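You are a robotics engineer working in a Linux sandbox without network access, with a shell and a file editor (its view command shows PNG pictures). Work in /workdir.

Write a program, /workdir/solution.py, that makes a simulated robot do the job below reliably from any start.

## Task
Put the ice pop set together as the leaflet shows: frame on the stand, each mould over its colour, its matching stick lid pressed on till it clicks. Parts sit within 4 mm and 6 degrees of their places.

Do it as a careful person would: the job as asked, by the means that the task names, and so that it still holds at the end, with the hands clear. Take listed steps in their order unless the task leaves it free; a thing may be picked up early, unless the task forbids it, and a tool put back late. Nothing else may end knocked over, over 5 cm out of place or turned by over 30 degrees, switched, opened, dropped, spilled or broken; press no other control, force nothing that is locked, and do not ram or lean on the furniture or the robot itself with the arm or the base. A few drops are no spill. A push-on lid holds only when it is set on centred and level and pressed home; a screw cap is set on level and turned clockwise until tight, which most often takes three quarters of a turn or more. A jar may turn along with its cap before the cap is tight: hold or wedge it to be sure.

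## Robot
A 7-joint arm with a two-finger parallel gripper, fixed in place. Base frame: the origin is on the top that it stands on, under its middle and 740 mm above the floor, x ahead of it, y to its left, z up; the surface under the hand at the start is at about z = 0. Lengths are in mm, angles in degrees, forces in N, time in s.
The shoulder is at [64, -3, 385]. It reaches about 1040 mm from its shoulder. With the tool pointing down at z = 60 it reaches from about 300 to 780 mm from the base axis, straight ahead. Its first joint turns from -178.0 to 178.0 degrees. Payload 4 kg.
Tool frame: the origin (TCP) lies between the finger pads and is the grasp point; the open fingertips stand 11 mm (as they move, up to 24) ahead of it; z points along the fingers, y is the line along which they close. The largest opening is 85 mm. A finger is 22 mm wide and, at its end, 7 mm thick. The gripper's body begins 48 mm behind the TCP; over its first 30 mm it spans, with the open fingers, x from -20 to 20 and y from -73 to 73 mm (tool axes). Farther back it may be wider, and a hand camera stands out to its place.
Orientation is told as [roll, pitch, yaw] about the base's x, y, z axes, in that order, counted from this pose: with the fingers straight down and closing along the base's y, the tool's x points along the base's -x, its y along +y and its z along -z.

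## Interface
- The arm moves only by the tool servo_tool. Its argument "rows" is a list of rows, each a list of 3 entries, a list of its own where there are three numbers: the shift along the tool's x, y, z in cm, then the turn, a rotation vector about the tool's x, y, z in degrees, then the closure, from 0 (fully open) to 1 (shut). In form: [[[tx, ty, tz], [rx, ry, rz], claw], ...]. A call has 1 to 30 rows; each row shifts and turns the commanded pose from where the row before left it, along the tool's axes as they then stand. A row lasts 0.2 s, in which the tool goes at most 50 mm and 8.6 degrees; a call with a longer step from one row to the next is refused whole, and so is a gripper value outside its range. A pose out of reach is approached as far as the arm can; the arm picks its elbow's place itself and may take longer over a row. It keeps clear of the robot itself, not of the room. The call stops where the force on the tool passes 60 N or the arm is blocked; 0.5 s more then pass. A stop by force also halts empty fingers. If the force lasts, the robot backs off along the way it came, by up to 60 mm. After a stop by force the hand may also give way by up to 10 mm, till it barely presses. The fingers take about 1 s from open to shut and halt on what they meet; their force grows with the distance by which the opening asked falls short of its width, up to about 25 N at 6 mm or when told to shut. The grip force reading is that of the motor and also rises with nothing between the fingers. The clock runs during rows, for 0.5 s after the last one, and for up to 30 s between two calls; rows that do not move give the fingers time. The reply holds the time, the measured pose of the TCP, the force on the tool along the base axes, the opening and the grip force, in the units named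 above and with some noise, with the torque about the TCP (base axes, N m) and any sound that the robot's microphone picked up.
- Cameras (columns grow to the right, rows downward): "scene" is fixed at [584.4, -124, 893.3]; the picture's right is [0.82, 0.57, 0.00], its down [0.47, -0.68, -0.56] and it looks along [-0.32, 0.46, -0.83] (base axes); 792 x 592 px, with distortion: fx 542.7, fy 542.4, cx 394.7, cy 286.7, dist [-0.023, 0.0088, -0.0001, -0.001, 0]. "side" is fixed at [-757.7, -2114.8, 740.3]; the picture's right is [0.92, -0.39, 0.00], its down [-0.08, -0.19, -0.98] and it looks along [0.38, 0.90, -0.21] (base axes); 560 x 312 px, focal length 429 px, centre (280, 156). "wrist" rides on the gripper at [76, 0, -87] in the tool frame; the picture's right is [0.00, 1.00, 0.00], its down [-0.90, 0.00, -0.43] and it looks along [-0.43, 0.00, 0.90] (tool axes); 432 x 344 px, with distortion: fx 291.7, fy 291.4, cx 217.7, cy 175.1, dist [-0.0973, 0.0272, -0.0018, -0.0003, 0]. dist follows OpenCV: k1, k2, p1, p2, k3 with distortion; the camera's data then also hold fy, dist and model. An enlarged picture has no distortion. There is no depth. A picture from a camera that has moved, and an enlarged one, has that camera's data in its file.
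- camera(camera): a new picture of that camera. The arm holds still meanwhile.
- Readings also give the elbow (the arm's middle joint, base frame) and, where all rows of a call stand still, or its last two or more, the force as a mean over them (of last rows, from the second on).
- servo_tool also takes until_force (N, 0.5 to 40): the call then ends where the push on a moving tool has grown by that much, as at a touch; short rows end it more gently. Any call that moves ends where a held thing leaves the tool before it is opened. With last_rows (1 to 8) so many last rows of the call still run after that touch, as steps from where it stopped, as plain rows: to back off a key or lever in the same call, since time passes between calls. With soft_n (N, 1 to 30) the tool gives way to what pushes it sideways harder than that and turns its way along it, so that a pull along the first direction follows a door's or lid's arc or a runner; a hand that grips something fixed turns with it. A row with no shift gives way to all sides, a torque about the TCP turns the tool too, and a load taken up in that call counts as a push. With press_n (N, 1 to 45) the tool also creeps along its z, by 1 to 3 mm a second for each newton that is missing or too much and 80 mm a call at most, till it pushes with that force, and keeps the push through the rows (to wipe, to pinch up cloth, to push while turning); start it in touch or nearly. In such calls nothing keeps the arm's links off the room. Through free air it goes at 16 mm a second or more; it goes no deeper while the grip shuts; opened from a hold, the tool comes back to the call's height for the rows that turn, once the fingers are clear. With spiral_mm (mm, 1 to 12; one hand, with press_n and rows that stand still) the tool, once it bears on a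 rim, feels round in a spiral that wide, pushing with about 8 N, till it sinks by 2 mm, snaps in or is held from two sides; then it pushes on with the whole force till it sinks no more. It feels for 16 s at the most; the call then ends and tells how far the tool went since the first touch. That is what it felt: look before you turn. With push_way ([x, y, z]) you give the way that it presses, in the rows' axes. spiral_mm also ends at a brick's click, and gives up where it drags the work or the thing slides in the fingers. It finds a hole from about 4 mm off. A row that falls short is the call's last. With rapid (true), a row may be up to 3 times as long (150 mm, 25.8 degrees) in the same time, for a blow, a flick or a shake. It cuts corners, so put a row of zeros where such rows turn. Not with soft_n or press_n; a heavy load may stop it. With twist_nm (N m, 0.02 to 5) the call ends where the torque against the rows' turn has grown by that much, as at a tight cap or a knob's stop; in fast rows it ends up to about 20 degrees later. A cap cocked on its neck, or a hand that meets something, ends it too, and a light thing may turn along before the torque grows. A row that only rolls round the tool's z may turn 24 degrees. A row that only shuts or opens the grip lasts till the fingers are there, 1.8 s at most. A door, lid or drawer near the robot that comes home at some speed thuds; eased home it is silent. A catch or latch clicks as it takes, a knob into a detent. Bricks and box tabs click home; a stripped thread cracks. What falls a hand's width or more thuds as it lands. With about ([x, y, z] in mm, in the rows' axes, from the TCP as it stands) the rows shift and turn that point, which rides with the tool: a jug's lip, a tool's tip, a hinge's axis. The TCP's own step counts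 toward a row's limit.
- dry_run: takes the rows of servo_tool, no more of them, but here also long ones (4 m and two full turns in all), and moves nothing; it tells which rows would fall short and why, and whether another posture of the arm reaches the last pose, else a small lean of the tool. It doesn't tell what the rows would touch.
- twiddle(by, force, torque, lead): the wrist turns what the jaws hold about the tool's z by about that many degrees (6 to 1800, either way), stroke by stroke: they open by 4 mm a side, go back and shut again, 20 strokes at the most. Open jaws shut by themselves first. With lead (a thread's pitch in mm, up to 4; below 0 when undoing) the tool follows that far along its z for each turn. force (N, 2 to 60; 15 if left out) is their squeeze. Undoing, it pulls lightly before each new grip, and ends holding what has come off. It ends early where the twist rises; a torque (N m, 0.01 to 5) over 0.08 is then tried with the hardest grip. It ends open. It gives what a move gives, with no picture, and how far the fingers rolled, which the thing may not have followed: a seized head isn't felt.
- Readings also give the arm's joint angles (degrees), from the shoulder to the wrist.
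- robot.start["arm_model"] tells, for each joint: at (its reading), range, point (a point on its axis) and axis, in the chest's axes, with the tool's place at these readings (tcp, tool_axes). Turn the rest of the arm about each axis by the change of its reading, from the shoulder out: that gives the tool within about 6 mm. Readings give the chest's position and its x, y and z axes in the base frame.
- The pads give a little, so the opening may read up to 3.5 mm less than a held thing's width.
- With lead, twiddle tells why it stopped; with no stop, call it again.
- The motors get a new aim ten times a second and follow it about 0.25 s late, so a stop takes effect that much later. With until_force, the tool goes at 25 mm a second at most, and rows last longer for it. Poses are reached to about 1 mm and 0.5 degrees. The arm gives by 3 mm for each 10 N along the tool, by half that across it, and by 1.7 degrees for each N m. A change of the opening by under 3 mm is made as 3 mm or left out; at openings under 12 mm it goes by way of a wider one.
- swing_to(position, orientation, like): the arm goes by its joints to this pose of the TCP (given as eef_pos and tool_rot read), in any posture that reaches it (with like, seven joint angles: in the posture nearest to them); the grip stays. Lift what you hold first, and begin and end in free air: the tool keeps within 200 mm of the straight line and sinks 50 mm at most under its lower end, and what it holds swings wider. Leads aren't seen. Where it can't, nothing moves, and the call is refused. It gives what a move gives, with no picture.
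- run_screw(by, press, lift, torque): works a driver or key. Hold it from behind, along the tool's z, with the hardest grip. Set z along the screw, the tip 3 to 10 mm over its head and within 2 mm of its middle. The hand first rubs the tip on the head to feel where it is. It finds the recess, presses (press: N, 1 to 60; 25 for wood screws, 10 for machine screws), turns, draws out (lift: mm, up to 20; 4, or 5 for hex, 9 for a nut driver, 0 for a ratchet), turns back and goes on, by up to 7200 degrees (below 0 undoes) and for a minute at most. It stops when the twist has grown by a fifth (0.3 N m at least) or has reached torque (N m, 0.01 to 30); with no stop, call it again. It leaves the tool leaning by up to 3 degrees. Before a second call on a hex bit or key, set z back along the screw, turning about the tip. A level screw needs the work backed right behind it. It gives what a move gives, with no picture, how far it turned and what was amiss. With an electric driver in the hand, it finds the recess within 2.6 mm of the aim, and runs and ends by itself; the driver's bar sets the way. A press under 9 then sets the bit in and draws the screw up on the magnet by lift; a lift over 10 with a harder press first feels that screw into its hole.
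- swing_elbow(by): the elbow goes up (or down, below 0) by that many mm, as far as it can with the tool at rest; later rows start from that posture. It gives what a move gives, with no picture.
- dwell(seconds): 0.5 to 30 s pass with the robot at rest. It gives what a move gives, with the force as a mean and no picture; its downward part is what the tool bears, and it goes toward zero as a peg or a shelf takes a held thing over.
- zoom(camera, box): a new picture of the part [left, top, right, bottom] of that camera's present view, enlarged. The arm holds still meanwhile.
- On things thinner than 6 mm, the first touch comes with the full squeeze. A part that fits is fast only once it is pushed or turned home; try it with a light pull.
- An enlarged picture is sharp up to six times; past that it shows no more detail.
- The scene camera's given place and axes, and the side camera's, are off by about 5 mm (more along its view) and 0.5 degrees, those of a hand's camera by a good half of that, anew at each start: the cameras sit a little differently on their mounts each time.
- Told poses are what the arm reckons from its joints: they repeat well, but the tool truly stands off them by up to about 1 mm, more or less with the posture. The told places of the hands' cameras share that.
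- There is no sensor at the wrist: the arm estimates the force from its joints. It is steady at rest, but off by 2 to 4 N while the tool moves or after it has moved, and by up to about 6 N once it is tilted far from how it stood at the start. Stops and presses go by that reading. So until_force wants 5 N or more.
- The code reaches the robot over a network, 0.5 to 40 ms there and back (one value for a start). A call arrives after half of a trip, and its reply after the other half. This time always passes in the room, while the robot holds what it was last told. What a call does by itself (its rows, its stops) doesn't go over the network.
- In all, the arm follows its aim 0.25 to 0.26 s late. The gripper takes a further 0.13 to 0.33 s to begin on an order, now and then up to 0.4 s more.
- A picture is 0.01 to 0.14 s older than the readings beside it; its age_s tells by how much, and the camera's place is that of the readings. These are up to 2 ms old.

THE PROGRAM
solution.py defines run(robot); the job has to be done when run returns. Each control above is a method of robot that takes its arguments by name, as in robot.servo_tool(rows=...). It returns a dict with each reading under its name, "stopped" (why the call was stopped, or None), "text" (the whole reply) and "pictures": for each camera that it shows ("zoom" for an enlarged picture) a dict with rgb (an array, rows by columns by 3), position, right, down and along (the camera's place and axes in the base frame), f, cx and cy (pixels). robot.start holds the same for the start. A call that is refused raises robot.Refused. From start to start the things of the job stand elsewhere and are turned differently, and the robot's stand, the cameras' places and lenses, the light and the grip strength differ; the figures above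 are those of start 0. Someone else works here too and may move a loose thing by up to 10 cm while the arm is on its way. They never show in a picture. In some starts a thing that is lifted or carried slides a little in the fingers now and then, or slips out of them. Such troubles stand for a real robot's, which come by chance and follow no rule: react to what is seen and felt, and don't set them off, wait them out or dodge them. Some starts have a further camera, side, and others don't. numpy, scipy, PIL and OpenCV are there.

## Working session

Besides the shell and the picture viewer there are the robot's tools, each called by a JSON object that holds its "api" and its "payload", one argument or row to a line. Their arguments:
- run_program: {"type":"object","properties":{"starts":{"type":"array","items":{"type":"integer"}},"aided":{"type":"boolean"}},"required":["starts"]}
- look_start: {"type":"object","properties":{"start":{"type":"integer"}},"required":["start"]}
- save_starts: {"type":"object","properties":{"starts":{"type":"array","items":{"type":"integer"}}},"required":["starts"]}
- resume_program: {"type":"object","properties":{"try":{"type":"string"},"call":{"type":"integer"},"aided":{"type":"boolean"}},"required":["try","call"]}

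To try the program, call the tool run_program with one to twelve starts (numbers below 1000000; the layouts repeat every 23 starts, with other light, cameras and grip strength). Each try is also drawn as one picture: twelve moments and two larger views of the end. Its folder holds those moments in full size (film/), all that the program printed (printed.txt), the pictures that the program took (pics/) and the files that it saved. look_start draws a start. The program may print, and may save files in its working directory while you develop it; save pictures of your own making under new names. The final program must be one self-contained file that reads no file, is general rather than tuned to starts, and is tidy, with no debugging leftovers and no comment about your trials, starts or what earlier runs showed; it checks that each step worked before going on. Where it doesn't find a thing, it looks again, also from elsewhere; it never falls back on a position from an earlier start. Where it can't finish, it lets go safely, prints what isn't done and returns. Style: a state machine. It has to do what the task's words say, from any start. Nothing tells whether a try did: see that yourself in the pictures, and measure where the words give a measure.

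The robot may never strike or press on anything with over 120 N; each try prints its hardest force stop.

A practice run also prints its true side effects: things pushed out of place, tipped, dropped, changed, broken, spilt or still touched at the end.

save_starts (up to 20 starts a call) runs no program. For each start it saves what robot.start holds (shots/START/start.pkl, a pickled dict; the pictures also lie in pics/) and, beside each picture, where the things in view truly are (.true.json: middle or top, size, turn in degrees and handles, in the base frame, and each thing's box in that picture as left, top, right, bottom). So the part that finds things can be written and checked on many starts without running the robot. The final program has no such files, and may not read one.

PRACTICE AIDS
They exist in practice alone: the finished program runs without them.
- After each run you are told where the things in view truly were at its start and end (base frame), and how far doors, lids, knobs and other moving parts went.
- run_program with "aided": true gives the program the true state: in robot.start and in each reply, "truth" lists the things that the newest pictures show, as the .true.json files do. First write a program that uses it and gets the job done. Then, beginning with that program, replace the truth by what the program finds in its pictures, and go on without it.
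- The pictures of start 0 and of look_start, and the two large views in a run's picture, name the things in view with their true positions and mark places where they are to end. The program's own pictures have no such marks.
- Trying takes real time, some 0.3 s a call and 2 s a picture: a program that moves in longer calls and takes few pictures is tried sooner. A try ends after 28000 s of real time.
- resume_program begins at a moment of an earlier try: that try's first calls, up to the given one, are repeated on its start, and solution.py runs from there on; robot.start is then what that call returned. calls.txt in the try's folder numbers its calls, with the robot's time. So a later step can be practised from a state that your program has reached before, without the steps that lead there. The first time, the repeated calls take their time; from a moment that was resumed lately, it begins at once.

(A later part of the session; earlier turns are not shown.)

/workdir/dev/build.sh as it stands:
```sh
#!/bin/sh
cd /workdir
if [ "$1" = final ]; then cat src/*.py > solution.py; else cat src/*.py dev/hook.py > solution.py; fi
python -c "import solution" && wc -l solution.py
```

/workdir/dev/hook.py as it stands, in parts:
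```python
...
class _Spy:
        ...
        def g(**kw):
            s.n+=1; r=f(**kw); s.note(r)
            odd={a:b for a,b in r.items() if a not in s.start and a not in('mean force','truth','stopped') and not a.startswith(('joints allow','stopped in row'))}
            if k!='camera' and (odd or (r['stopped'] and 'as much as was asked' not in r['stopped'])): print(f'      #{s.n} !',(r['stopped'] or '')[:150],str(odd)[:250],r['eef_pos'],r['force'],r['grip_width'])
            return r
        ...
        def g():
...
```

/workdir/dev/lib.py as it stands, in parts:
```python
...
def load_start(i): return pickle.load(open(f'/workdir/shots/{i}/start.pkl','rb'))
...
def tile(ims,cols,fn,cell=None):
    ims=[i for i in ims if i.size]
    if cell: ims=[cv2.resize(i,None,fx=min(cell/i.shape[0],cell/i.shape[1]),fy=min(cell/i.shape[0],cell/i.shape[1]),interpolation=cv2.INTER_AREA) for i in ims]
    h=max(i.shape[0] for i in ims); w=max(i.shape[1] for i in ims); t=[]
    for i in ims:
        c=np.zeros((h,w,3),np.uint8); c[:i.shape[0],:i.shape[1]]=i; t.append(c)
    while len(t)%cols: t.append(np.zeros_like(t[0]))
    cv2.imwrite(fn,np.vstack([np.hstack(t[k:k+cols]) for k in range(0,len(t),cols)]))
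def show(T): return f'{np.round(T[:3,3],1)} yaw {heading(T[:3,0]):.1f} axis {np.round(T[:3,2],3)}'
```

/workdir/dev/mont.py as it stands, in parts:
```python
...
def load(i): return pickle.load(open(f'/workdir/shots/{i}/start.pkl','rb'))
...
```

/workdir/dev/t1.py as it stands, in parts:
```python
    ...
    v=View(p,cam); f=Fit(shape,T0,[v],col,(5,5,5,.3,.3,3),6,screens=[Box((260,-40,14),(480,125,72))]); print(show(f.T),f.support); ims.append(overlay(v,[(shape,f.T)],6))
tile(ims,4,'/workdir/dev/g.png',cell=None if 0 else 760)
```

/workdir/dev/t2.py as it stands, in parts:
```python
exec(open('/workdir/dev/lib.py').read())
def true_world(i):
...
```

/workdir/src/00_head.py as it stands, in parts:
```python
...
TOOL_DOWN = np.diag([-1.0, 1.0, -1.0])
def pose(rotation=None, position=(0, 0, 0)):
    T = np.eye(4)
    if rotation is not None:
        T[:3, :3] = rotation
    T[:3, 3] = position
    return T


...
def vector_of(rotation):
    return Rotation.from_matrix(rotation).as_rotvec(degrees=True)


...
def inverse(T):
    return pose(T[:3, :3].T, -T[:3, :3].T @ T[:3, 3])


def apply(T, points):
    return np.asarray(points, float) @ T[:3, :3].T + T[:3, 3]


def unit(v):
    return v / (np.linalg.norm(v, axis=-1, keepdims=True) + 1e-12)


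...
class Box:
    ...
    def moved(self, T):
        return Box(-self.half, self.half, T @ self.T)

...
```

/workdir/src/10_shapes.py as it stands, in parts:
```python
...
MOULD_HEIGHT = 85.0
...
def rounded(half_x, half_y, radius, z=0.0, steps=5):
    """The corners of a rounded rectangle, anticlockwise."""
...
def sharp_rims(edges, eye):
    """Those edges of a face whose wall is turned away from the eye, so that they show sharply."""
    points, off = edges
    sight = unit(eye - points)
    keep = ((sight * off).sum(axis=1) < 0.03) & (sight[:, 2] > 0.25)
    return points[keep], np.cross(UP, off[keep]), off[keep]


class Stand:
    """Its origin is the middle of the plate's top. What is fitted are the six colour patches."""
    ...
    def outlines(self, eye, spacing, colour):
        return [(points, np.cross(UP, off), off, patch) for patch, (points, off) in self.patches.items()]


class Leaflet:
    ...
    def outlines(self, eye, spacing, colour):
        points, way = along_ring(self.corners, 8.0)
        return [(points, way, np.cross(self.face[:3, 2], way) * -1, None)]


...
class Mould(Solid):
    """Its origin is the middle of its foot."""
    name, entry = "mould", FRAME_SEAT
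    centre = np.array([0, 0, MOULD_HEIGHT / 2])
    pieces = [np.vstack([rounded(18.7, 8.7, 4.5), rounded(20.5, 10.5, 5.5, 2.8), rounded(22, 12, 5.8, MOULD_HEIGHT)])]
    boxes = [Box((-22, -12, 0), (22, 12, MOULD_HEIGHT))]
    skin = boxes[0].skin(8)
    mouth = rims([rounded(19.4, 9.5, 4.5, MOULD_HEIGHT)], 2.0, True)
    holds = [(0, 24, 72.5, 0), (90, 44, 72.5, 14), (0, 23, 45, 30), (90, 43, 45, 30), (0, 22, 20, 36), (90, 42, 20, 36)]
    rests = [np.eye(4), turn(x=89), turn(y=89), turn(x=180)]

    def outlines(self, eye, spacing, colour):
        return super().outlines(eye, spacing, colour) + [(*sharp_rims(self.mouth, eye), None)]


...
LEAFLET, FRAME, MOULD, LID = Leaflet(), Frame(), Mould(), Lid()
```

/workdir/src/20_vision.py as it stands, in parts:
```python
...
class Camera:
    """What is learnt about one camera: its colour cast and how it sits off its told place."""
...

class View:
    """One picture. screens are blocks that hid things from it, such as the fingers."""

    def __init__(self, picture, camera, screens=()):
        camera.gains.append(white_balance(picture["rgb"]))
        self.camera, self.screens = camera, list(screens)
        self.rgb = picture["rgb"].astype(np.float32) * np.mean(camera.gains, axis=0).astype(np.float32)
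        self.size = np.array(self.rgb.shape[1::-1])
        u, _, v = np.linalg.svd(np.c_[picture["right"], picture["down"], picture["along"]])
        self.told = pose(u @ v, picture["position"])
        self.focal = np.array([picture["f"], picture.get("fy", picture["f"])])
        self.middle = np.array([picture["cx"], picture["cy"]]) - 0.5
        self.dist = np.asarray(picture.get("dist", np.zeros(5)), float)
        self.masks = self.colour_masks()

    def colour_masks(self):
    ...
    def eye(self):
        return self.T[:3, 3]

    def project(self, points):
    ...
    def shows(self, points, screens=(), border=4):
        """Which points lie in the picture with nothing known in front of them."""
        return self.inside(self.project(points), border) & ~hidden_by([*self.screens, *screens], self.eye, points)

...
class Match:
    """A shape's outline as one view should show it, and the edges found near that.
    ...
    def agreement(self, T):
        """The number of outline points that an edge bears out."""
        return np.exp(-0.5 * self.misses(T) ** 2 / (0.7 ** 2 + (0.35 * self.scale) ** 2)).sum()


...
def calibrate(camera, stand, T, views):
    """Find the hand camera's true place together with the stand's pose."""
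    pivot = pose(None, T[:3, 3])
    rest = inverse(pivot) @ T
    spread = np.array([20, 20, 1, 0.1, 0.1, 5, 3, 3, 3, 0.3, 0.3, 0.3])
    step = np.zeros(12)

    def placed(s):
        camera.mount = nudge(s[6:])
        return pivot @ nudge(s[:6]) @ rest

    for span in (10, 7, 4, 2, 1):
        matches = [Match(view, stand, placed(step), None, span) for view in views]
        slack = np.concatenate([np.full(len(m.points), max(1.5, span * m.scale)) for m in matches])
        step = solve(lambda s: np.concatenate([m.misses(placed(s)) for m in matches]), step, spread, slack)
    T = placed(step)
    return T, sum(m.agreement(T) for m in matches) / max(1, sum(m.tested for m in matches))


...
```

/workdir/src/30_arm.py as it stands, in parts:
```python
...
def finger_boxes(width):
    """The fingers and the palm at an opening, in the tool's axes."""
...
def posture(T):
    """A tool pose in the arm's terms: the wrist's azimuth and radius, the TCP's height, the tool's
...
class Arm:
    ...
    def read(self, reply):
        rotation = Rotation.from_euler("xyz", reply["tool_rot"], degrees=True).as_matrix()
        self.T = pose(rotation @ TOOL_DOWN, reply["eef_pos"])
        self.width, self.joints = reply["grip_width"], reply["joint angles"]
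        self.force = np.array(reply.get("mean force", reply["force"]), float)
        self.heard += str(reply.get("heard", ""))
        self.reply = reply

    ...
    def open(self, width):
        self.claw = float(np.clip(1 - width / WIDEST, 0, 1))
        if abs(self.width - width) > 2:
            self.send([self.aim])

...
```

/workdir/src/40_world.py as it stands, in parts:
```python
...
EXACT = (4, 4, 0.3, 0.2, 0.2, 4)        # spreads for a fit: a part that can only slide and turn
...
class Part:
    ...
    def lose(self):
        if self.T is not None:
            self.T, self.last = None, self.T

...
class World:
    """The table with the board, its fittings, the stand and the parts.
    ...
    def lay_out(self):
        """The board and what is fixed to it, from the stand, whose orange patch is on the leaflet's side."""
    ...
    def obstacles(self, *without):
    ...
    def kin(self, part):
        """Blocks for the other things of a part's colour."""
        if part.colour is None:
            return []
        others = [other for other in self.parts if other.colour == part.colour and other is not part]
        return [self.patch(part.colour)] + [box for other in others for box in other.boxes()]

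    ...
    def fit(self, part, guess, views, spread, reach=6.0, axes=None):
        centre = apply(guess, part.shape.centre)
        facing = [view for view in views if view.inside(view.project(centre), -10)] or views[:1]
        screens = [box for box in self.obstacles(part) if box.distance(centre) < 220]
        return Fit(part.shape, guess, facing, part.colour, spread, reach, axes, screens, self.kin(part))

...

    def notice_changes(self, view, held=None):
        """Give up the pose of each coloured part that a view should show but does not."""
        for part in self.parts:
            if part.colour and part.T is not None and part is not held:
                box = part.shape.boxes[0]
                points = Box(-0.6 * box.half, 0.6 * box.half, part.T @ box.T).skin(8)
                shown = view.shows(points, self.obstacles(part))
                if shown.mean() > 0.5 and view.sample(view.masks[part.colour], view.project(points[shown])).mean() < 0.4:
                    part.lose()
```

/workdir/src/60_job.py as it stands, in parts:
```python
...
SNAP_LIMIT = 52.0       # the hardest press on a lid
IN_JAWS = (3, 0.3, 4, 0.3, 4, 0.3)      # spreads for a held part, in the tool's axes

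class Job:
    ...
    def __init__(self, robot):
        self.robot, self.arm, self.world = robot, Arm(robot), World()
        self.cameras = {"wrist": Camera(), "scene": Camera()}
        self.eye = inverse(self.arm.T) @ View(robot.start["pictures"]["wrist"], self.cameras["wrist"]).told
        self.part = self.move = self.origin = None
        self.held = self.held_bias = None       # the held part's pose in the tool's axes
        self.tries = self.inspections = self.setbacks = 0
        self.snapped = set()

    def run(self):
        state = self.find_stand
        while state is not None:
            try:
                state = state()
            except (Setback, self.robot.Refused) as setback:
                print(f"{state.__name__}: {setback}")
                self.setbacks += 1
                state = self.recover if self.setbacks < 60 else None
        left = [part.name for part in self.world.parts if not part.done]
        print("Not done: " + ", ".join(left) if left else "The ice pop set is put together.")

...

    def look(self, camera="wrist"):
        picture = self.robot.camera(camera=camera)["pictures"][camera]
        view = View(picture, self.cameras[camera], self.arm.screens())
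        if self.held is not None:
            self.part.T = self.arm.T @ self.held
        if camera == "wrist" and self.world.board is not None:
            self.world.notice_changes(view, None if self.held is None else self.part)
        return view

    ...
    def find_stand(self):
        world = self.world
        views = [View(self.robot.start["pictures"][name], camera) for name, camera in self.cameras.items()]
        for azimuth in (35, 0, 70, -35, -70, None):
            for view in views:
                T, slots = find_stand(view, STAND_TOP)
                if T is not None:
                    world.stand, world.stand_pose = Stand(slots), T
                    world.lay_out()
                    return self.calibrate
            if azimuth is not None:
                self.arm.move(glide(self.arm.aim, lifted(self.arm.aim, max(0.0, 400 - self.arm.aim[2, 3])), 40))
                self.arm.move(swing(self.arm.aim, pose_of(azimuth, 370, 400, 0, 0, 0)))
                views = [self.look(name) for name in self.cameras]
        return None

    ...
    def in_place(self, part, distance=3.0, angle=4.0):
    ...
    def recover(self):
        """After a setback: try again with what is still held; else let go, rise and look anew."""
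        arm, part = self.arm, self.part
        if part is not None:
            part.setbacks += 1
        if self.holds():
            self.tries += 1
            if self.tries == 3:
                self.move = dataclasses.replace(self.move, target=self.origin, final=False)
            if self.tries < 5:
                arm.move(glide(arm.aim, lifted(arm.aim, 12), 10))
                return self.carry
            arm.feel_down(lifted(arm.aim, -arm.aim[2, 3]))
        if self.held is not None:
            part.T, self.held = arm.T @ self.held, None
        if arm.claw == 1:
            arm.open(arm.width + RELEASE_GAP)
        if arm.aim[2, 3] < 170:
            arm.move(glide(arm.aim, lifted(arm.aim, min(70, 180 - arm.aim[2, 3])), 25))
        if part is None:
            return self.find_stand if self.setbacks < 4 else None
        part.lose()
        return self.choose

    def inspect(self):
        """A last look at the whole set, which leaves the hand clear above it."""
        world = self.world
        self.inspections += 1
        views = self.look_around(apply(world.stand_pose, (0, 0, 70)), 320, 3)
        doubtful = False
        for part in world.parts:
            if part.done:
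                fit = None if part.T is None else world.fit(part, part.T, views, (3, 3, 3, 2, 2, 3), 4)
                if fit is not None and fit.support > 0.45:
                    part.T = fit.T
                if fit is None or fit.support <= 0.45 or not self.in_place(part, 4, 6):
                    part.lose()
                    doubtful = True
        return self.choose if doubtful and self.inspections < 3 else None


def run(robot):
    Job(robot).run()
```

```bash
cd /workdir; cat >> dev/lib.py <<'E'
def load_run(d): return {v['call']:v for v in pickle.load(open(glob.glob(f'/workdir/runs/{d}*/views.pkl')[0],'rb'))}
def revive(r):
    cam=Camera(); cam.mount=r['mount']; v=View.__new__(View); v.camera=cam
    v.screens=[b.moved(r['tool']) for b in finger_boxes(r['width'])]; v.rgb=r['rgb'].astype(np.float32); v.size=np.array(v.rgb.shape[1::-1])
    v.told,v.focal,v.middle,v.dist=r['told'],r['focal'],r['middle'],r['dist']; v.masks=v.colour_masks(); return v
def world_of(r):
    w=World(); w.stand=Stand(r['slots']); w.stand_pose=r['stand']; w.lay_out(); w.leaflet=r['leaflet']
    for p in w.parts: p.T,p.last=r['parts'][p.name]
    return w,{p.name:p for p in w.parts}
def draw_fit(w,p,T,v,sc=4,pad=40,reach=1.5):
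    im=cv2.resize(np.clip(v.rgb[...,::-1],0,255).astype(np.uint8),None,fx=sc,fy=sc,interpolation=cv2.INTER_CUBIC); allp=[]
    screens=w.obstacles(p)
    def dot(q,c,r=10): cv2.circle(im,(int(round(((q[0]+.5)*sc-.5)*8)),int(round(((q[1]+.5)*sc-.5)*8))),r,c,-1,cv2.LINE_AA,3)
    for P,_,_,tint in p.shape.outlines(apply(inverse(T),v.eye),2,'x'):
        if not len(P): continue
        W=apply(T,P); u=v.project(W); sh=v.shows(W,screens); allp.append(u*sc)
        for q,s in zip(u,sh): dot(q,(255,255,0) if s else (0,0,0),8)
    m=Match(v,p.shape,T,p.colour,reach,screens,w.kin(p))
    for q in m.edges: dot(q,(255,0,255),12)
    u=np.vstack(allp); lo=np.maximum(u.min(0)-pad,0).astype(int); hi=(u.max(0)+pad).astype(int)
    return im[lo[1]:hi[1],lo[0]:hi[0]]
E
cat > dev/see.py <<'E'
exec(open('/workdir/dev/lib.py').read())
R=load_run(sys.argv[1]); ims=[]
for a in sys.argv[2:]:
    c,_,n=a.partition(':'); r=R[max(k for k in R if k<=int(c))]; v=revive(r); w,P=world_of(r); p=P[n.replace('_',' ') or r['part']]
    T=p.T if p.T is not None else p.last
    f=w.fit(p,T,[v],IN_JAWS,6,r['tool'][:3,:3]) if r['held'] is not None and not n else w.fit(p,T,[v],EXACT)
    print(a,r['call'],p.name,show(f.T),round(f.support,2))
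    im=draw_fit(w,p,f.T,v).copy(); cv2.putText(im,a,(3,18),0,.7,(255,255,255),2); ims.append(im)
tile(ims,min(5,len(ims)),'/workdir/dev/g.png')
E
python dev/see.py 008 171 155 159 76 85 48 53 168 287 292
```

```text
171 171 blue mould [335.1 617.   13.7] yaw 61.8 axis [0. 0. 1.] 0.5
155 155 purple mould [259.5 617.1  13.7] yaw 38.4 axis [-0.001 -0.001  1.   ] 0.58
159 159 purple mould [255.5 615.2  10.3] yaw 38.5 axis [0.012 0.012 1.   ] 0.56
76 76 red mould [369.4 454.9  13.9] yaw 90.1 axis [ 0.002 -0.     1.   ] 0.78
85 84 red mould [309.3 279.2  76.3] yaw 90.0 axis [-0.005  0.12   0.993] 0.52
48 48 yellow mould [524.3 460.3  12.9] yaw 161.8 axis [-0.004  0.001  1.   ] 0.88
53 52 yellow mould [309.7 154.6  77.5] yaw -90.1 axis [0.004 0.    1.   ] 0.76
168 168 purple mould [237.6 151.   22.6] yaw 90.0 axis [-0.    -0.001  1.   ] 0.61
287 287 yellow lid [368.1 -13.   78.6] yaw 90.2 axis [-0.001 -0.011  1.   ] 0.88
292 291 yellow lid [309.1 154.9 179.5] yaw -90.6 axis [-0.001  0.01   1.   ] 0.9
```

View /workdir/dev/g.png

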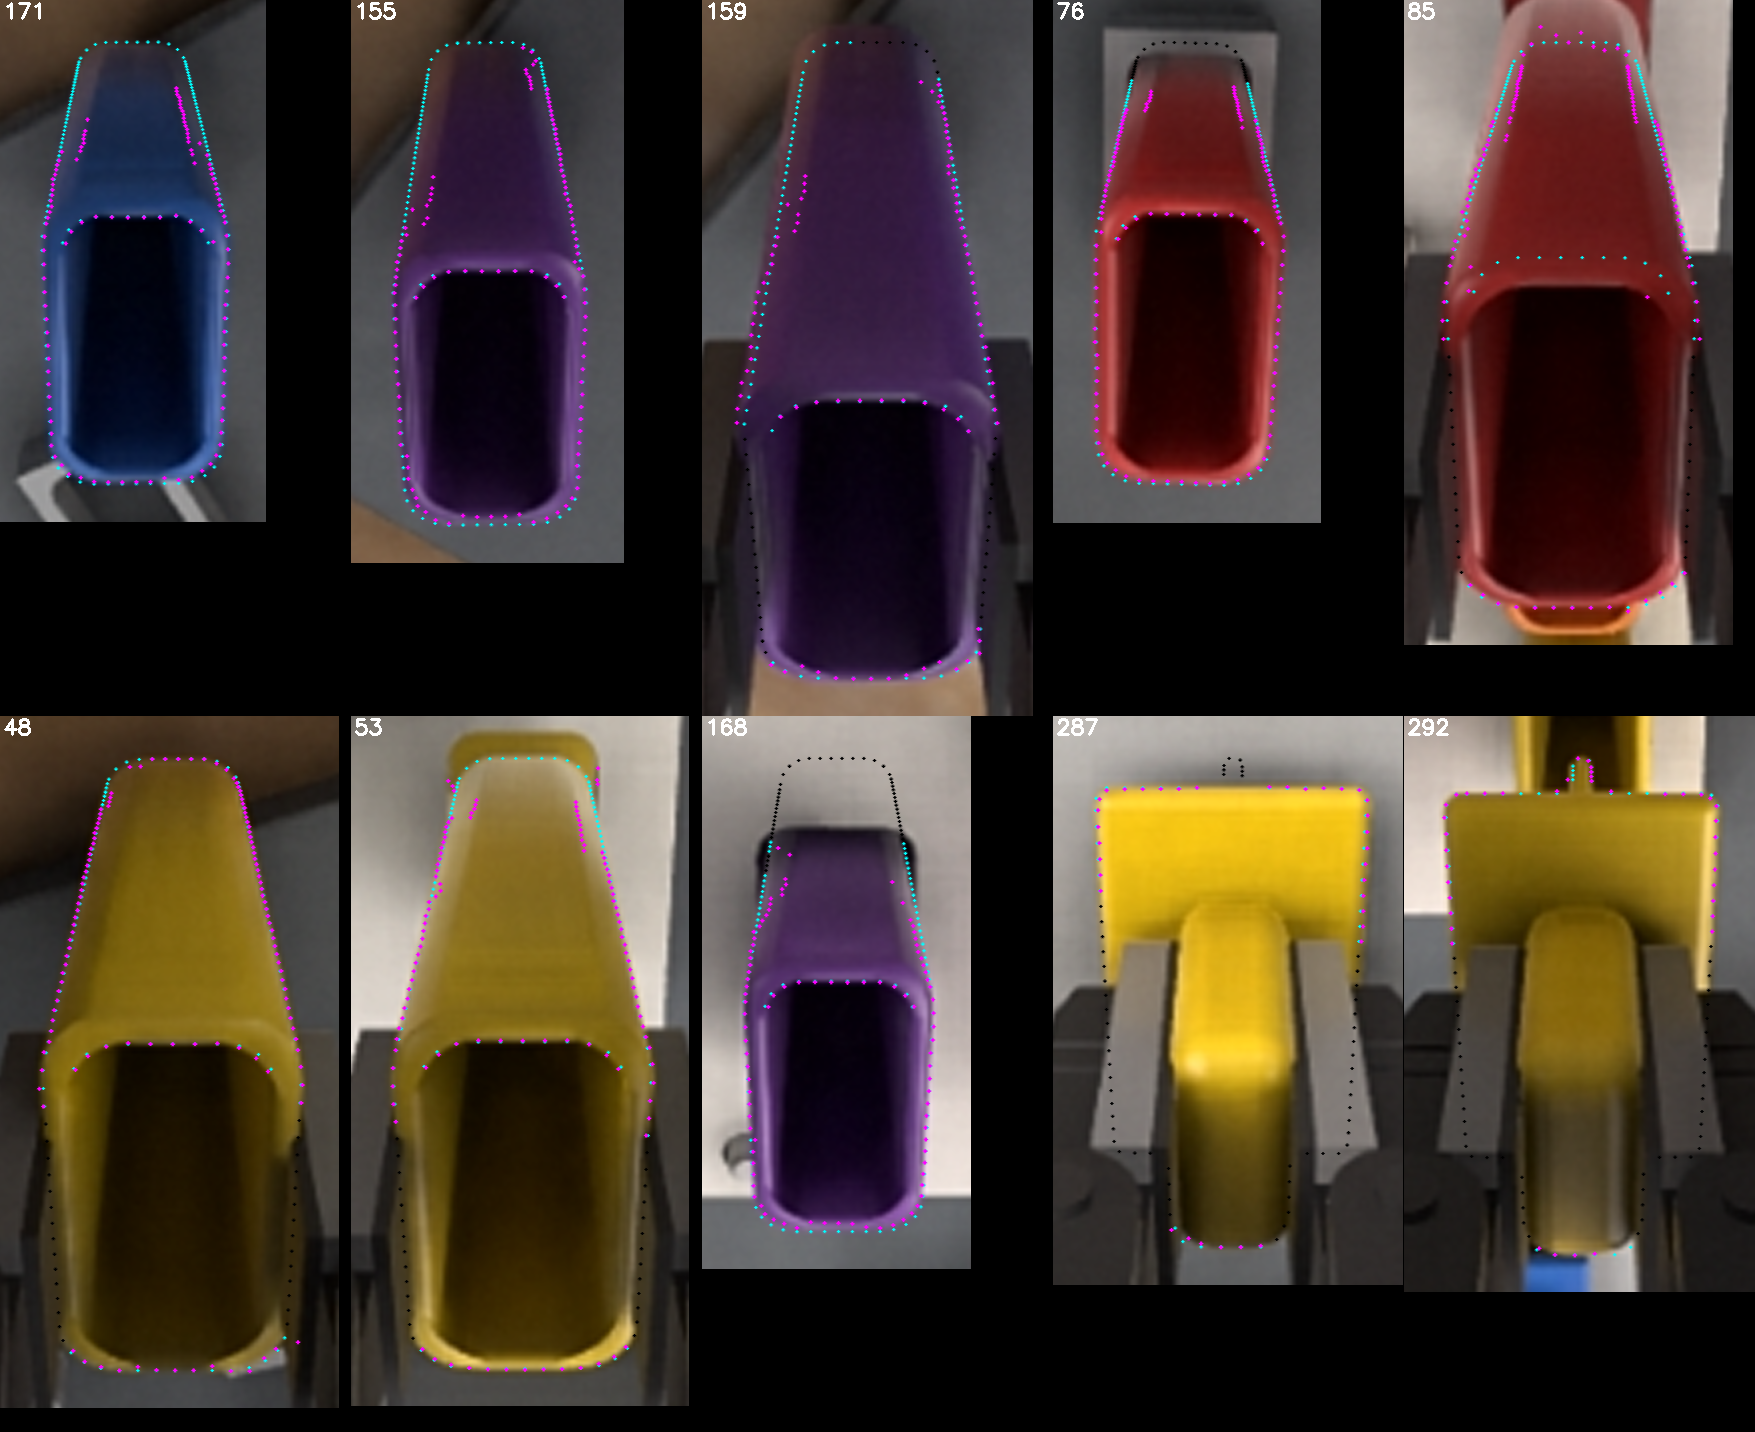

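```bash
cd /workdir; cat > dev/tt.py <<'E'
exec(open('/workdir/dev/lib.py').read())
np.set_printoptions(suppress=True,linewidth=200)
R=load_run('008')
E0=None
for k in list(R)[:36]:
    r=R[k]
    if r['cam']!='wrist': continue
    E=inverse(r['tool'])@r['told']; E0=E if E0 is None else E0
    print(k,np.round(E[:3,3],2),np.round(vector_of(E0[:3,:3].T@E[:3,:3]),2),np.round(posture(r['tool'])))
E
python dev/tt.py; sed -n 110,150p runs/008_start3/printed.txt | cut -c1-200; ls -la --time-style=full-iso runs/008_start3/pics | awk '{print $7,$9}' | grep png | sed -n '1,30p' | tr '\n' ' '
```

```text
2 [ 77.88   0.05 -87.27] [0. 0. 0.] [ 46. 307. 183.   0.  -0.  80.]
4 [ 77.31  -1.17 -86.68] [0.03 0.06 0.14] [ 15. 454. 196.  20.  21.  51.]
6 [ 75.22  -0.4  -87.74] [0.19 0.08 0.13] [ 46. 376. 181.  -0.   8. -70.]
8 [ 76.47  -1.13 -88.1 ] [0.01 0.2  0.03] [ 77. 456. 195. -20.  21. -41.]
10 [ 76.29  -1.41 -88.11] [0.05 0.2  0.03] [ 33. 271. 308. -19.  -4. -14.]
12 [ 75.21  -1.26 -87.49] [0.18 0.17 0.04] [-37. 271. 309.  20.  -4.  15.]
14 [ 75.99  -1.44 -87.73] [0.14 0.23 0.1 ] [ 28. 288. 265.   1. -20. -19.]
16 [ 75.59  -0.57 -87.53] [0.08 0.1  0.09] [ 41. 615. 255. -11.  17. -32.]
18 [ 75.95  -1.15 -87.78] [0.06 0.28 0.12] [ 80. 612. 334. -19.   5. -76.]
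20 [ 75.87  -1.39 -86.79] [0.19 0.11 0.13] [ 41. 481. 318.  18.  -8. -37.]
22 [ 76.79  -1.83 -87.04] [0.01 0.14 0.01] [ 51. 524. 355.   0. -20. -18.]
24 [ 77.81  -0.69 -87.68] [-0.02  0.17 -0.06] [ 87. 544. 298. -39.  -8. -14.]
27 [ 77.55  -0.74 -87.44] [-0.03  0.06  0.08] [ 29. 451.  99.  -0.   0.  61.]
31 [ 77.55  -0.76 -87.54] [-0.03  0.01  0.04] [ 29. 452.  54.  -0.   0.  61.]
35 [ 77.6   -0.89 -87.57] [0.04 0.06 0.04] [ 46. 310. 117.   0.   0.  44.]
40 [ 77.7   -1.02 -87.63] [-0.03  0.11  0.04] [ 46. 306. 142.   0.  -0.  44.]
44 [ 75.03  -0.82 -87.47] [0.16 0.14 0.08] [ 45. 653. 145.  -0.  -0. -63.]
48 [ 75.01  -1.37 -87.7 ] [0.19 0.21 0.07] [ 45. 653.  99.   0.  -0. -63.]
52 [ 77.75  -0.68 -87.66] [-0.03  0.07  0.01] [ 31. 294. 164.   0.   0.  59.]
57 [ 77.81  -1.11 -87.47] [-0.06  0.11  0.02] [ 31. 289. 158.   0.  -0.  59.]
60 [ 76.96  -1.76 -87.5 ] [0.03 0.2  0.05] [ 74. 492. 144.   0.   0. -31.]
64 [ 76.4   -1.35 -87.5 ] [0.07 0.2  0.04] [ 74. 492.  98.   0.   0. -31.]
68 [ 77.34  -0.75 -87.31] [0.   0.05 0.05] [ 42. 334. 163.  -0.   0.  48.]
73 [ 77.55  -0.75 -87.67] [-0.01  0.07  0.08] [ 42. 331. 157.   0.  -0.  48.]
76 [ 77.55  -0.48 -87.43] [-0.05  0.07  0.02] [ 56. 549. 145.   0.  -0.  36.]
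80 [ 77.49  -0.65 -87.57] [0.03 0.09 0.1 ] [ 56. 552.  99.  -0.   0.  34.]
84 [ 77.9  -0.9 -87.6] [-0.03  0.06  0.08] [ 49. 381. 164.   0.  -0.  41.]
93 [ 77.99  -0.96 -87.48] [0.   0.08 0.  ] [ 46. 365. 165.   4.  -3.  44.]
102 [ 77.64  -0.77 -87.35] [-0.02  0.09 -0.  ] [ 44. 351. 165.   6.  -5.  46.]
111 [ 77.57  -0.97 -87.46] [-0.    0.08  0.05] [ 53. 520. 120.   5.  -5.  37.]
116 [ 77.61  -0.57 -87.56] [0.03 0.09 0.09] [ 56. 549. 145.   0.  -0.  34.]
120 [ 77.5   -1.06 -87.4 ] [-0.05  0.07  0.08] [ 56. 551. 144.  -0.  -0.  34.]
124 [ 77.71  -0.82 -87.33] [-0.01  0.1   0.07] [ 56. 550.  99.   0.   0.  34.]
128 [ 77.69  -0.52 -87.64] [0.02 0.1  0.03] [ 49. 383. 162.  -0.   0.  41.]
137 [ 77.66  -0.76 -87.21] [-0.04  0.1   0.02] [ 48. 370. 164.   2.  -2.  42.]
143 [ 77.39  -0.94 -87.65] [0.01 0.12 0.03] [ 45. 357. 155.   4.  -4.  45.]
#317 477s cpu0 press 4 calls snap left [ 0.2 -0.1  1.4]
#320 479s cpu0 check [309.7 219.   93.5] y-89.6 t0.0 ERR [-0.3  0.  -0.5] 0.4 tilt 0 0.92/0.84
#320 479s cpu0 plan red lid w12 lean0 open34 c19 final True [309. 289. 107.]
#323 485s cpu0 approach [293.5 -98.9  65.8] y90.3 t0.0 ERR [-1.5  1.1 -0.2] 0.3 tilt 0 0.89/1.00
#327 490s cpu0 take w12.1 bias [-1.1  0.7  1.2  0.  -0.4  0.1] 0.87/0.37
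#332 498s cpu0 carry slid [ 2.9 -1.1  4.1  0.1 -2.2 -0.2] [307.8 289.9 161.5] y-91.2 t2.3 ERR [-1.2 -0.1  0.5] -0.2 tilt 0 0.79/0.41 0.96/0.29
#333 502s cpu0 lower left [-0.  -0.3  3.6] F [ 1.3 -0.9  2.4]
      #337 !  {'heard': 'snap'} [309.9, 284.7, 141.1] [-1.3, -2.0, 19.7] 12.1
#338 506s cpu0 press 5 calls snap left [ 0.4 -0.8  2. ]
#341 508s cpu0 check [309.9 287.7  92.9] y-91.4 t0.0 ERR [-1.1 -0.3 -1.1] -0.4 tilt 0 0.94/0.82
#341 508s cpu0 plan purple lid w12 lean8 open34 c23 final True [238. 151. 108.]
#344 515s cpu0 approach [368.3 -98.2  65.8] y90.3 t0.0 ERR [-1.7  1.8 -0.2] 0.3 tilt 0 0.89/0.90
#348 519s cpu0 take w12.1 bias [-0.6  0.6  1.7  0.   0.2  0.1] 0.93/0.34
#353 528s cpu0 carry slid [ 2.5 -0.8 -1.2  0.  -0.6 -0.2] [236.7 153.1 167.6] y-89.8 t0.6 ERR [-1.3  0.1  0.6] 0.2 tilt 0 0.84/0.32 0.99/0.15
#354 531s cpu0 lower left [0.5 0.2 2.5] F [ 0.2 -0.4  2.5]
      #356 !  {'heard': 'snap'} [238.5, 150.7, 140.1] [0.6, 0.3, 11.6] 12.1
#357 533s cpu0 press 3 calls snap left [ 0.3 -0.5  1.5]
#360 535s cpu0 check [238.2 151.1  93.5] y-89.6 t0.0 ERR [-0.8  0.1 -0.5] 0.4 tilt 0 0.75/0.89
#360 535s cpu0 plan green lid w12 lean0 open34 c15 final True [236. 288. 108.]
#363 542s cpu0 approach [443.6 -98.8  65.9] y90.2 t0.0 ERR [-1.4  1.2 -0.1] 0.2 tilt 0 0.91/1.00
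#367 547s cpu0 take w12.1 bias [-0.6  0.7  1.4  0.  -0.6  0.1] 0.89/0.39
#372 556s cpu0 carry slid [ 1.9 -0.9 -0.8  0.   1.  -0.2] [235.6 291.3 168.9] y-89.2 t1.1 ERR [-1.4  1.3  0.9] -0.2 tilt 0 0.73/0.36 0.94/0.12
#373 560s cpu0 lower left [0.8 1.4 2.5] F [-1.1 -1.1  0.2]
      #377 !  {'heard': 'snap'} [238.2, 288.5, 136.7] [-1.1, -5.0, 21.3] 12.1
#378 564s cpu0 press 5 calls snap left [0.6 0.5 1.2]
#381 566s cpu0 check [236.9 287.5  93.6] y-89.6 t0.0 ERR [-1.1  0.5 -0.4] -0.6 tilt 0 0.87/0.86
#387 575s cpu1 inspect       frame [273.2 219.6  72.9] y89.9 t0.5 ERR [-0.8 -0.4  0.9] -0.1 tilt 0
      yellow mould lost
      orange mould [309.  218.6  65.3] y90.3 t0.3 ERR [-1.  -0.4  0.3] 0.3 tilt 0
      red mould [309.2 289.9  64.4] y89.5 t0.1 ERR [-1.8  1.9 -0.6] 0.5 tilt 0
      purple mould [237.9 151.8  65.2] y88.4 t0.1 ERR [-1.1  0.8  0.2] -1.6 tilt 0
      blue mould lost
      green mould [236.7 287.   65.4] y89.3 t0.2 ERR [-1.3 -0.   0.4] -1.7 tilt 0
      yellow lid lost
      orange lid [308.4 218.2  94.3] y-89.9 t1.1 ERR [-1.6 -0.8  0.3] 0.1 tilt 0
      red lid [309.  287.7  94. ] y-91.5 t0.2 ERR [-2.  -0.3 -0. ] -0.5 tilt 0
      purple lid [238.1 150.7  95.1] y-90.5 t0.5 ERR [-0.9 -0.3  1.1] -0.5 tilt 0
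      blue lid [293.5 -15.   66. ] y89.7 t0.0 ERR [-1.5  0.  -0. ] -0.3 tilt 0
      green lid [237.1 287.   94.4] y-89.5 t0.5 ERR [-0.9 -0.   0.4] -0.5 tilt 0 0.76 0.11 0.70 0.74 0.54 0.82 0.67 0.68 0.62 0.70 0.69
#443 671s cpu15 choose yellow mould lost 0.26/0.74 0.32/0.79 0.25/0.86
      #474 gone {'purple lid'}
00:00:00.000000000 000_scene.png 00:00:00.000000000 000_side.png 00:00:00.000000000 000_wrist.png 00:00:00.000000000 002_wrist.png 00:00:00.000000000 004_wrist.png 00:00:00.000000000 007_wrist.png 00:00:00.000000000 009_wrist.png 00:00:00.000000000 012_wrist.png 00:00:00.000000000 014_wrist.png 00:00:00.000000000 016_wrist.png 00:00:00.000000000 019_wrist.png 00:00:00.000000000 021_wrist.png 00:00:00.000000000 023_wrist.png 00:00:00.000000000 026_wrist.png 00:00:00.000000000 028_wrist.png 00:00:00.000000000 032_wrist.png 00:00:00.000000000 037_wrist.png 00:00:00.000000000 041_wrist.png 00:00:00.000000000 047_wrist.png 00:00:00.000000000 052_wrist.png 00:00:00.000000000 057_wrist.png 00:00:00.000000000 062_wrist.png 00:00:00.000000000 068_wrist.png 00:00:00.000000000 071_wrist.png 00:00:00.000000000 076_wrist.png 00:00:00.000000000 081_wrist.png 00:00:00.000000000 087_wrist.png 00:00:00.000000000 090_wrist.png 00:00:00.000000000 095_wrist.png 00:00:00.000000000 099_wrist.png 
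```

```bash
cd /workdir; cat > dev/tt.py <<'E'
exec(open('/workdir/dev/lib.py').read())
np.set_printoptions(suppress=True,linewidth=200)
def reg(tools,tolds):
    A=np.vstack([np.c_[T[:3,:3],np.eye(3)] for T in tools]); y=np.concatenate([C[:3,3]-T[:3,3] for T,C in zip(tools,tolds)])
    x=np.linalg.lstsq(A,y,rcond=None)[0]; print('c,b',np.round(x,2),'res',np.round((y-A@x).reshape(-1,3).std(0),2))
    E0=tools[0][:3,:3].T@tolds[0][:3,:3]
    y2=np.concatenate([vector_of(C[:3,:3]@E0.T@T[:3,:3].T) for T,C in zip(tools,tolds)])
    x=np.linalg.lstsq(A,y2,rcond=None)[0]; print('rot',np.round(x,2),'res',np.round((y2-A@x).reshape(-1,3).std(0),2))
R=load_run('008'); V=[r for r in R.values() if r['cam']=='wrist']
reg([r['tool'] for r in V],[r['told'] for r in V])
for run in('003','005','006'):
    S=pickle.load(open(glob.glob(f'/workdir/runs/{run}*/probe.pkl')[0],'rb'))
    V=[p for p in S.values() if p['rgb'].shape[1]==432 and abs(p['f']-291.7)<3]
    reg([pose(Rotation.from_euler('xyz',p['rot'],degrees=True).as_matrix()@TOOL_DOWN,p['eef']) for p in V],[View(p,Camera()).told for p in V])
for i in range(12):
    s=load_start(i); T=pose(Rotation.from_euler('xyz',s['tool_rot'],degrees=True).as_matrix()@TOOL_DOWN,s['eef_pos']); E=inverse(T)@View(s['pictures']['wrist'],Camera()).told
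    m=s['arm_model']
    print(i,np.round(E[:3,3],1),np.round(E[:3,2],3),np.round(np.array(s['eef_pos'])-m['tcp']-s['chest position'],1), s['chest position'])
E
python dev/tt.py
```

```text
c,b [ 76.32   0.   -86.71  -0.79   1.32   0.74] res [0.18 0.19 0.16]
rot [-0.07  0.11 -0.06 -0.12 -0.01 -0.07] res [0.03 0.03 0.03]Traceback (most recent call last):
  File "/workdir/dev/tt.py", line 14, in <module>
    reg([pose(Rotation.from_euler('xyz',p['rot'],degrees=True).as_matrix()@TOOL_DOWN,p['eef']) for p in V],[View(p,Camera()).told for p in V])
                                        ~^^^^^^^
KeyError: 'rot'
```

```bash
cd /workdir; sed -i "s/for run in('003','005','006')/for run in('005','006')/" dev/tt.py; python dev/tt.py; grep -n "eef_pos\|^t:" runs/008_start3/calls.txt | head -3
```

```text
c,b [ 76.32   0.   -86.71  -0.79   1.32   0.74] res [0.18 0.19 0.16]
rot [-0.07  0.11 -0.06 -0.12 -0.01 -0.07] res [0.03 0.03 0.03]
c,b [ 76.45  -0.04 -86.51  -0.85  -0.59   0.67] res [0.17 0.15 0.19]
rot [ 0.03 -0.01 -0.03  0.04  0.02 -0.01] res [0.03 0.03 0.02]
c,b [ 76.46  -0.05 -75.04  -0.78  -0.6   12.15] res [0.13 0.16 0.21]
rot [-0.   -0.07  0.64  0.05 -0.    0.59] res [0.03 0.03 0.03]
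0 [ 77.3  -0.4 -87.3] [-0.43   0.001  0.903] [0.  0.2 0. ] [0.0, -0.1, 384.8]
1 [ 76.9   0.9 -87.2] [-0.431  0.001  0.902] [-0.1  0.  -0.1] [0.0, 0.2, 384.9]
2 [ 76.   -1.  -87.1] [-0.43   0.     0.903] [-0.5  0.1 -0.1] [0.2, 0.0, 384.8]
3 [ 77.1   1.2 -87.6] [-0.431 -0.003  0.902] [-0.1  0.3 -0.2] [-0.1, -0.1, 384.9]
4 [ 77.4   0.  -87.4] [-0.432 -0.001  0.902] [ 0.  -0.  -0.1] [-0.0, 0.2, 385.0]
5 [ 75.3   0.2 -87.4] [-0.429  0.001  0.903] [ 0.   0.  -0.2] [0.0, -0.0, 384.9]
6 [ 75.5  -0.3 -87.4] [-0.431 -0.     0.902] [-0.2 -0.1 -0.2] [0.1, -0.1, 384.9]
7 [ 75.5   0.6 -87.2] [-0.43   0.001  0.903] [-0.1  0.3  0. ] [-0.0, -0.2, 384.8]
8 [ 75.7  -1.  -87.1] [-0.43   0.002  0.903] [-0.3  0.  -0. ] [0.1, 0.1, 384.8]
9 [ 75.5  -1.4 -87.4] [-0.429  0.     0.903] [-0.1  0.3  0. ] [0.0, 0.1, 384.7]
10 [ 76.1   1.  -87.1] [-0.43   0.001  0.903] [-0.1  0.1  0.1] [-0.0, 0.0, 384.8]
11 [ 75.8   1.4 -87.3] [-0.43   0.     0.903] [-0.2  0.2 -0.1] [-0.0, 0.0, 384.9]
```

```bash
cd /workdir; python - <<'E'
def sub(f,a,b,n=1):
    s=open(f).read(); assert a in s,(f,a); open(f,'w').write(s.replace(a,b) if n==0 else s.replace(a,b,n))
sub('src/10_shapes.py','''        return super().outlines(eye, spacing, colour) + [(*sharp_rims(self.mouth, eye), None)]
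''','''        """Seen at a grazing angle the glossy walls lose their colour; then only the near end counts."""
        (points, way, off, _), = super().outlines(eye, spacing, colour)
        near_end = points[:, 2] > MOULD_HEIGHT - 0.5 if eye[2] > 0 else points[:, 2] < 3
        keep = near_end | (np.abs(unit(eye - points)[:, 2]) < 0.82)
        return [(points[keep], way[keep], off[keep], colour), (*sharp_rims(self.mouth, eye), None)]
''')
sub('src/10_shapes.py',"rounded(19.4, 9.5, 4.5, MOULD_HEIGHT)], 2.0, True)","rounded(19.4, 9.5, 4.5, MOULD_HEIGHT)], 1.3, True)")
sub('src/20_vision.py',"(0.7 ** 2 + (0.35 * self.scale) ** 2)","(0.8 ** 2 + (0.5 * self.scale) ** 2)")
sub('src/20_vision.py','''class View:
    """One picture. screens are blocks that hid things from it, such as the fingers."""

    def __init__(self, picture, camera, screens=()):''','''def told_place(picture):
    u, _, v = np.linalg.svd(np.c_[picture["right"], picture["down"], picture["along"]])
    return pose(u @ v, picture["position"])


class View:
    """One picture, taken from the place told. screens are blocks that hid things, such as the fingers."""

    def __init__(self, picture, camera, told, screens=()):''')
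sub('src/20_vision.py','''        u, _, v = np.linalg.svd(np.c_[picture["right"], picture["down"], picture["along"]])
        self.told = pose(u @ v, picture["position"])
''','')
sub('src/20_vision.py',"self.camera, self.screens = camera, list(screens)","self.camera, self.told, self.screens = camera, told, list(screens)")
sub('src/20_vision.py',"5, 3, 3, 3, 0.3, 0.3, 0.3])","5, 4, 4, 4, 0.3, 0.3, 0.3])")
sub('src/60_job.py','''View(robot.start["pictures"]["wrist"], self.cameras["wrist"]).told''','''told_place(robot.start["pictures"]["wrist"])''')
sub('src/60_job.py','''    def look(self, camera="wrist"):
        picture = self.robot.camera(camera=camera)["pictures"][camera]
        view = View(picture, self.cameras[camera], self.arm.screens())
''','''    def view_of(self, reply, camera):
        """The hand camera's place is reckoned from the tool's, so that what it sees agrees with the fingers."""
        picture = reply["pictures"][camera]
        told = self.arm.T @ self.eye if camera == "wrist" else told_place(picture)
        return View(picture, self.cameras[camera], told, self.arm.screens())

    def look(self, camera="wrist"):
        view = self.view_of(self.robot.camera(camera=camera), camera)
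''')
sub('src/60_job.py','''[View(self.robot.start["pictures"][name], camera) for name, camera in self.cameras.items()]''','''[self.view_of(self.robot.start, name) for name in self.cameras]''')
s=open('src/60_job.py').read()
a=s.index('        doubtful = False'); b=s.index('def run(robot)')
s=s[:a]+'''        doubtful = False
        for part in world.parts:
            if part.done and part.T is not None and not world.covered(part):
                fit = world.fit(part, part.T, views, (3, 3, 3, 2, 2, 3), 4)
                if fit.support > 0.45:
                    part.T = fit.T
                if fit.support <= 0.45 or not self.in_place(part, 4, 6):
                    part.lose()
            doubtful |= part.done and part.T is None
        return self.choose if doubtful and self.inspections < 3 else None


'''+s[b:]
s=s.replace('''        left = [part.name for part in self.world.parts if not part.done]''','''        left = [part.name for part in self.world.parts if not part.done or part.T is None]''')
s=s.replace("if self.tries == 3:","if self.tries == 2:").replace("if self.tries < 5:","if self.tries < 4:")
open('src/60_job.py','w').write(s)
sub('src/40_world.py','''    def notice_changes(self''','''    def covered(self, part):
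        """A mould under its lid hardly shows; the lid's pose vouches for it."""
        return part.shape is MOULD and self.lids[part.colour].done

    def notice_changes(self''')
sub('src/40_world.py',"if part.colour and part.T is not None and part is not held:","if part.colour and part.T is not None and part is not held and not self.covered(part):")
E
python - <<'E'
s=open('/workdir/dev/lib.py').read()
s=s.replace("v.told,v.focal,v.middle,v.dist=r['told']","v.told,v.focal,v.middle,v.dist=r['told']")
open('/workdir/dev/lib.py','w').write(s)
E
python dev/see.py 008 171 155 159 76 85 48 53 168 332 275
```

```text
171 171 blue mould [335.2 617.1  13.7] yaw 61.6 axis [-0.  0.  1.] 0.9
155 155 purple mould [259.6 617.2  13.8] yaw 38.6 axis [-0.001 -0.002  1.   ] 0.82
159 159 purple mould [259.  617.8  12.2] yaw 38.5 axis [-0.012 -0.002  1.   ] 0.84
76 76 red mould [369.4 455.1  14. ] yaw 90.1 axis [ 0.002 -0.001  1.   ] 0.92
85 84 red mould [309.2 288.7  77.2] yaw 90.1 axis [-0.004 -0.004  1.   ] 0.87
48 48 yellow mould [524.7 459.9  13. ] yaw 161.8 axis [-0.009  0.006  1.   ] 0.9
53 52 yellow mould [309.9 154.7  77.6] yaw -90.2 axis [ 0.002 -0.001  1.   ] 0.93
168 168 purple mould [237.6 151.   22.6] yaw 89.8 axis [ 0.    -0.001  1.   ] 0.83
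332 331 red lid [308.6 289.1 174.3] yaw -91.3 axis [0.002 0.047 0.999] 0.81
275 274 green mould [237.  287.5  75.8] yaw 90.1 axis [ 0.003 -0.002  1.   ] 0.94
```

View /workdir/dev/g.png

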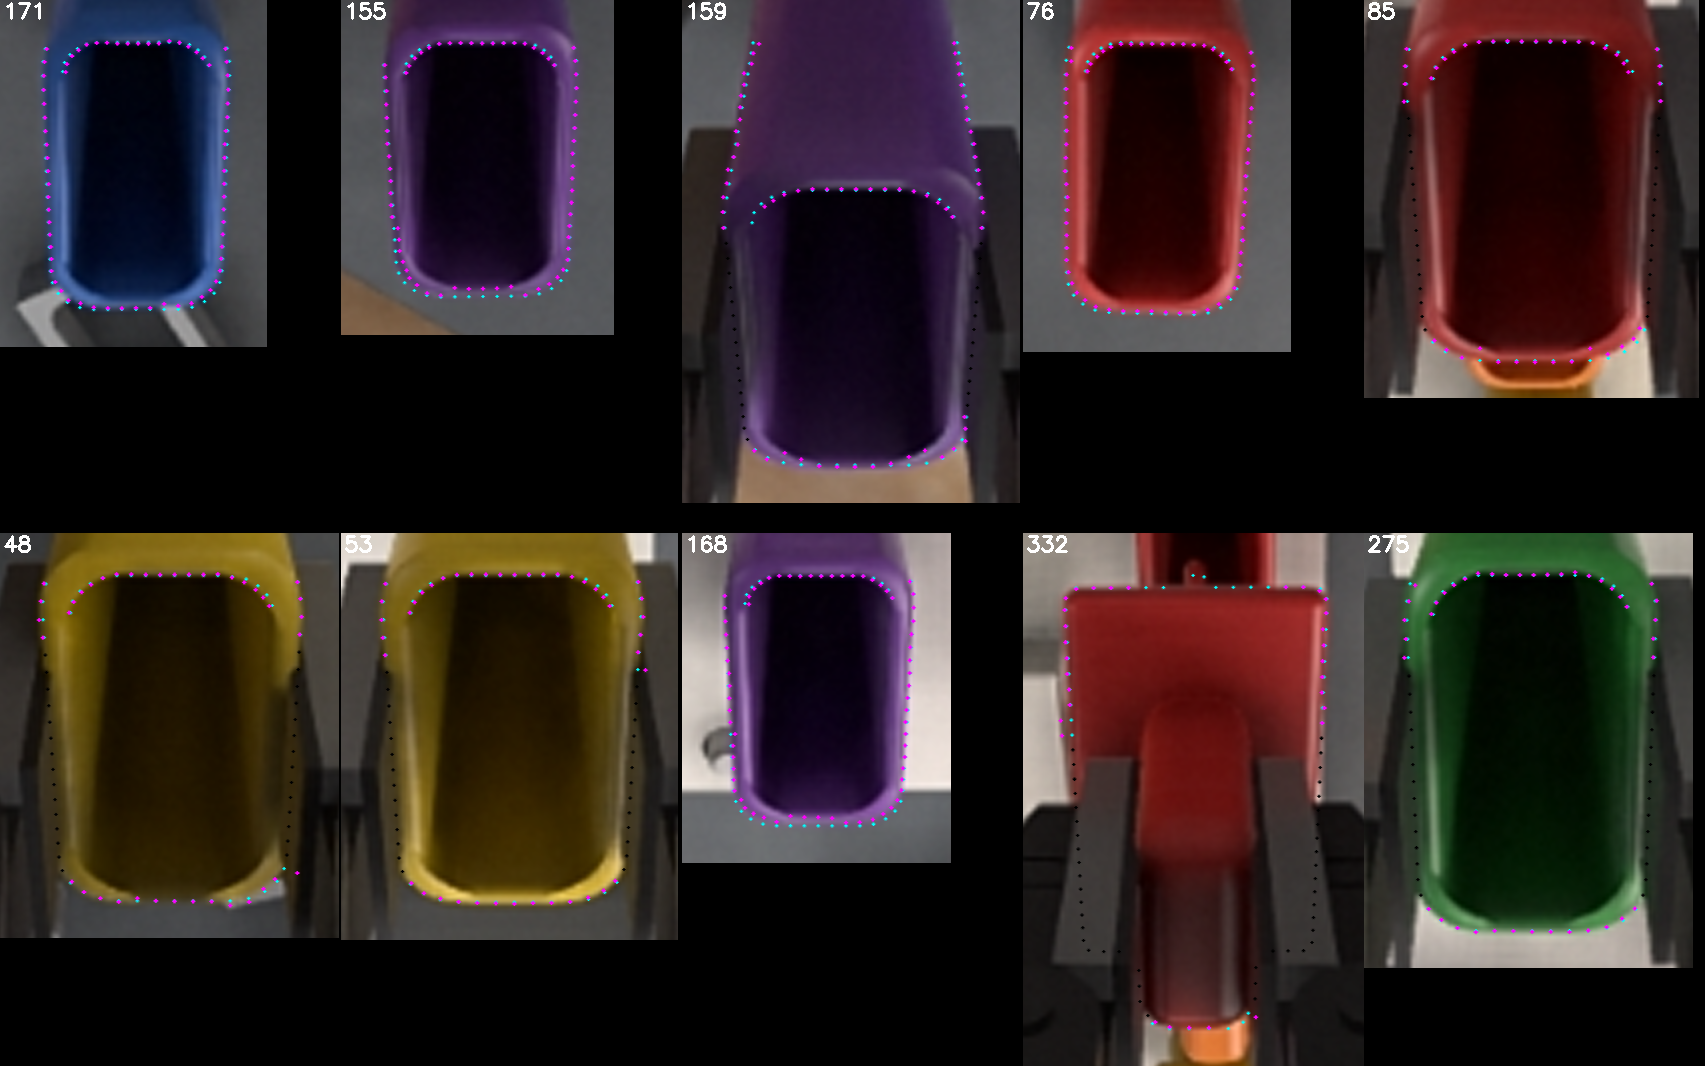

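```bash
cd /workdir; sed -i 's/^IN_JAWS = (3, 0.3, 4, 0.3, 4, 0.3) /IN_JAWS = (2, 0.3, 4, 0.3, 2, 0.3) /' src/60_job.py; dev/build.sh
```

```text
1610 solution.py
```

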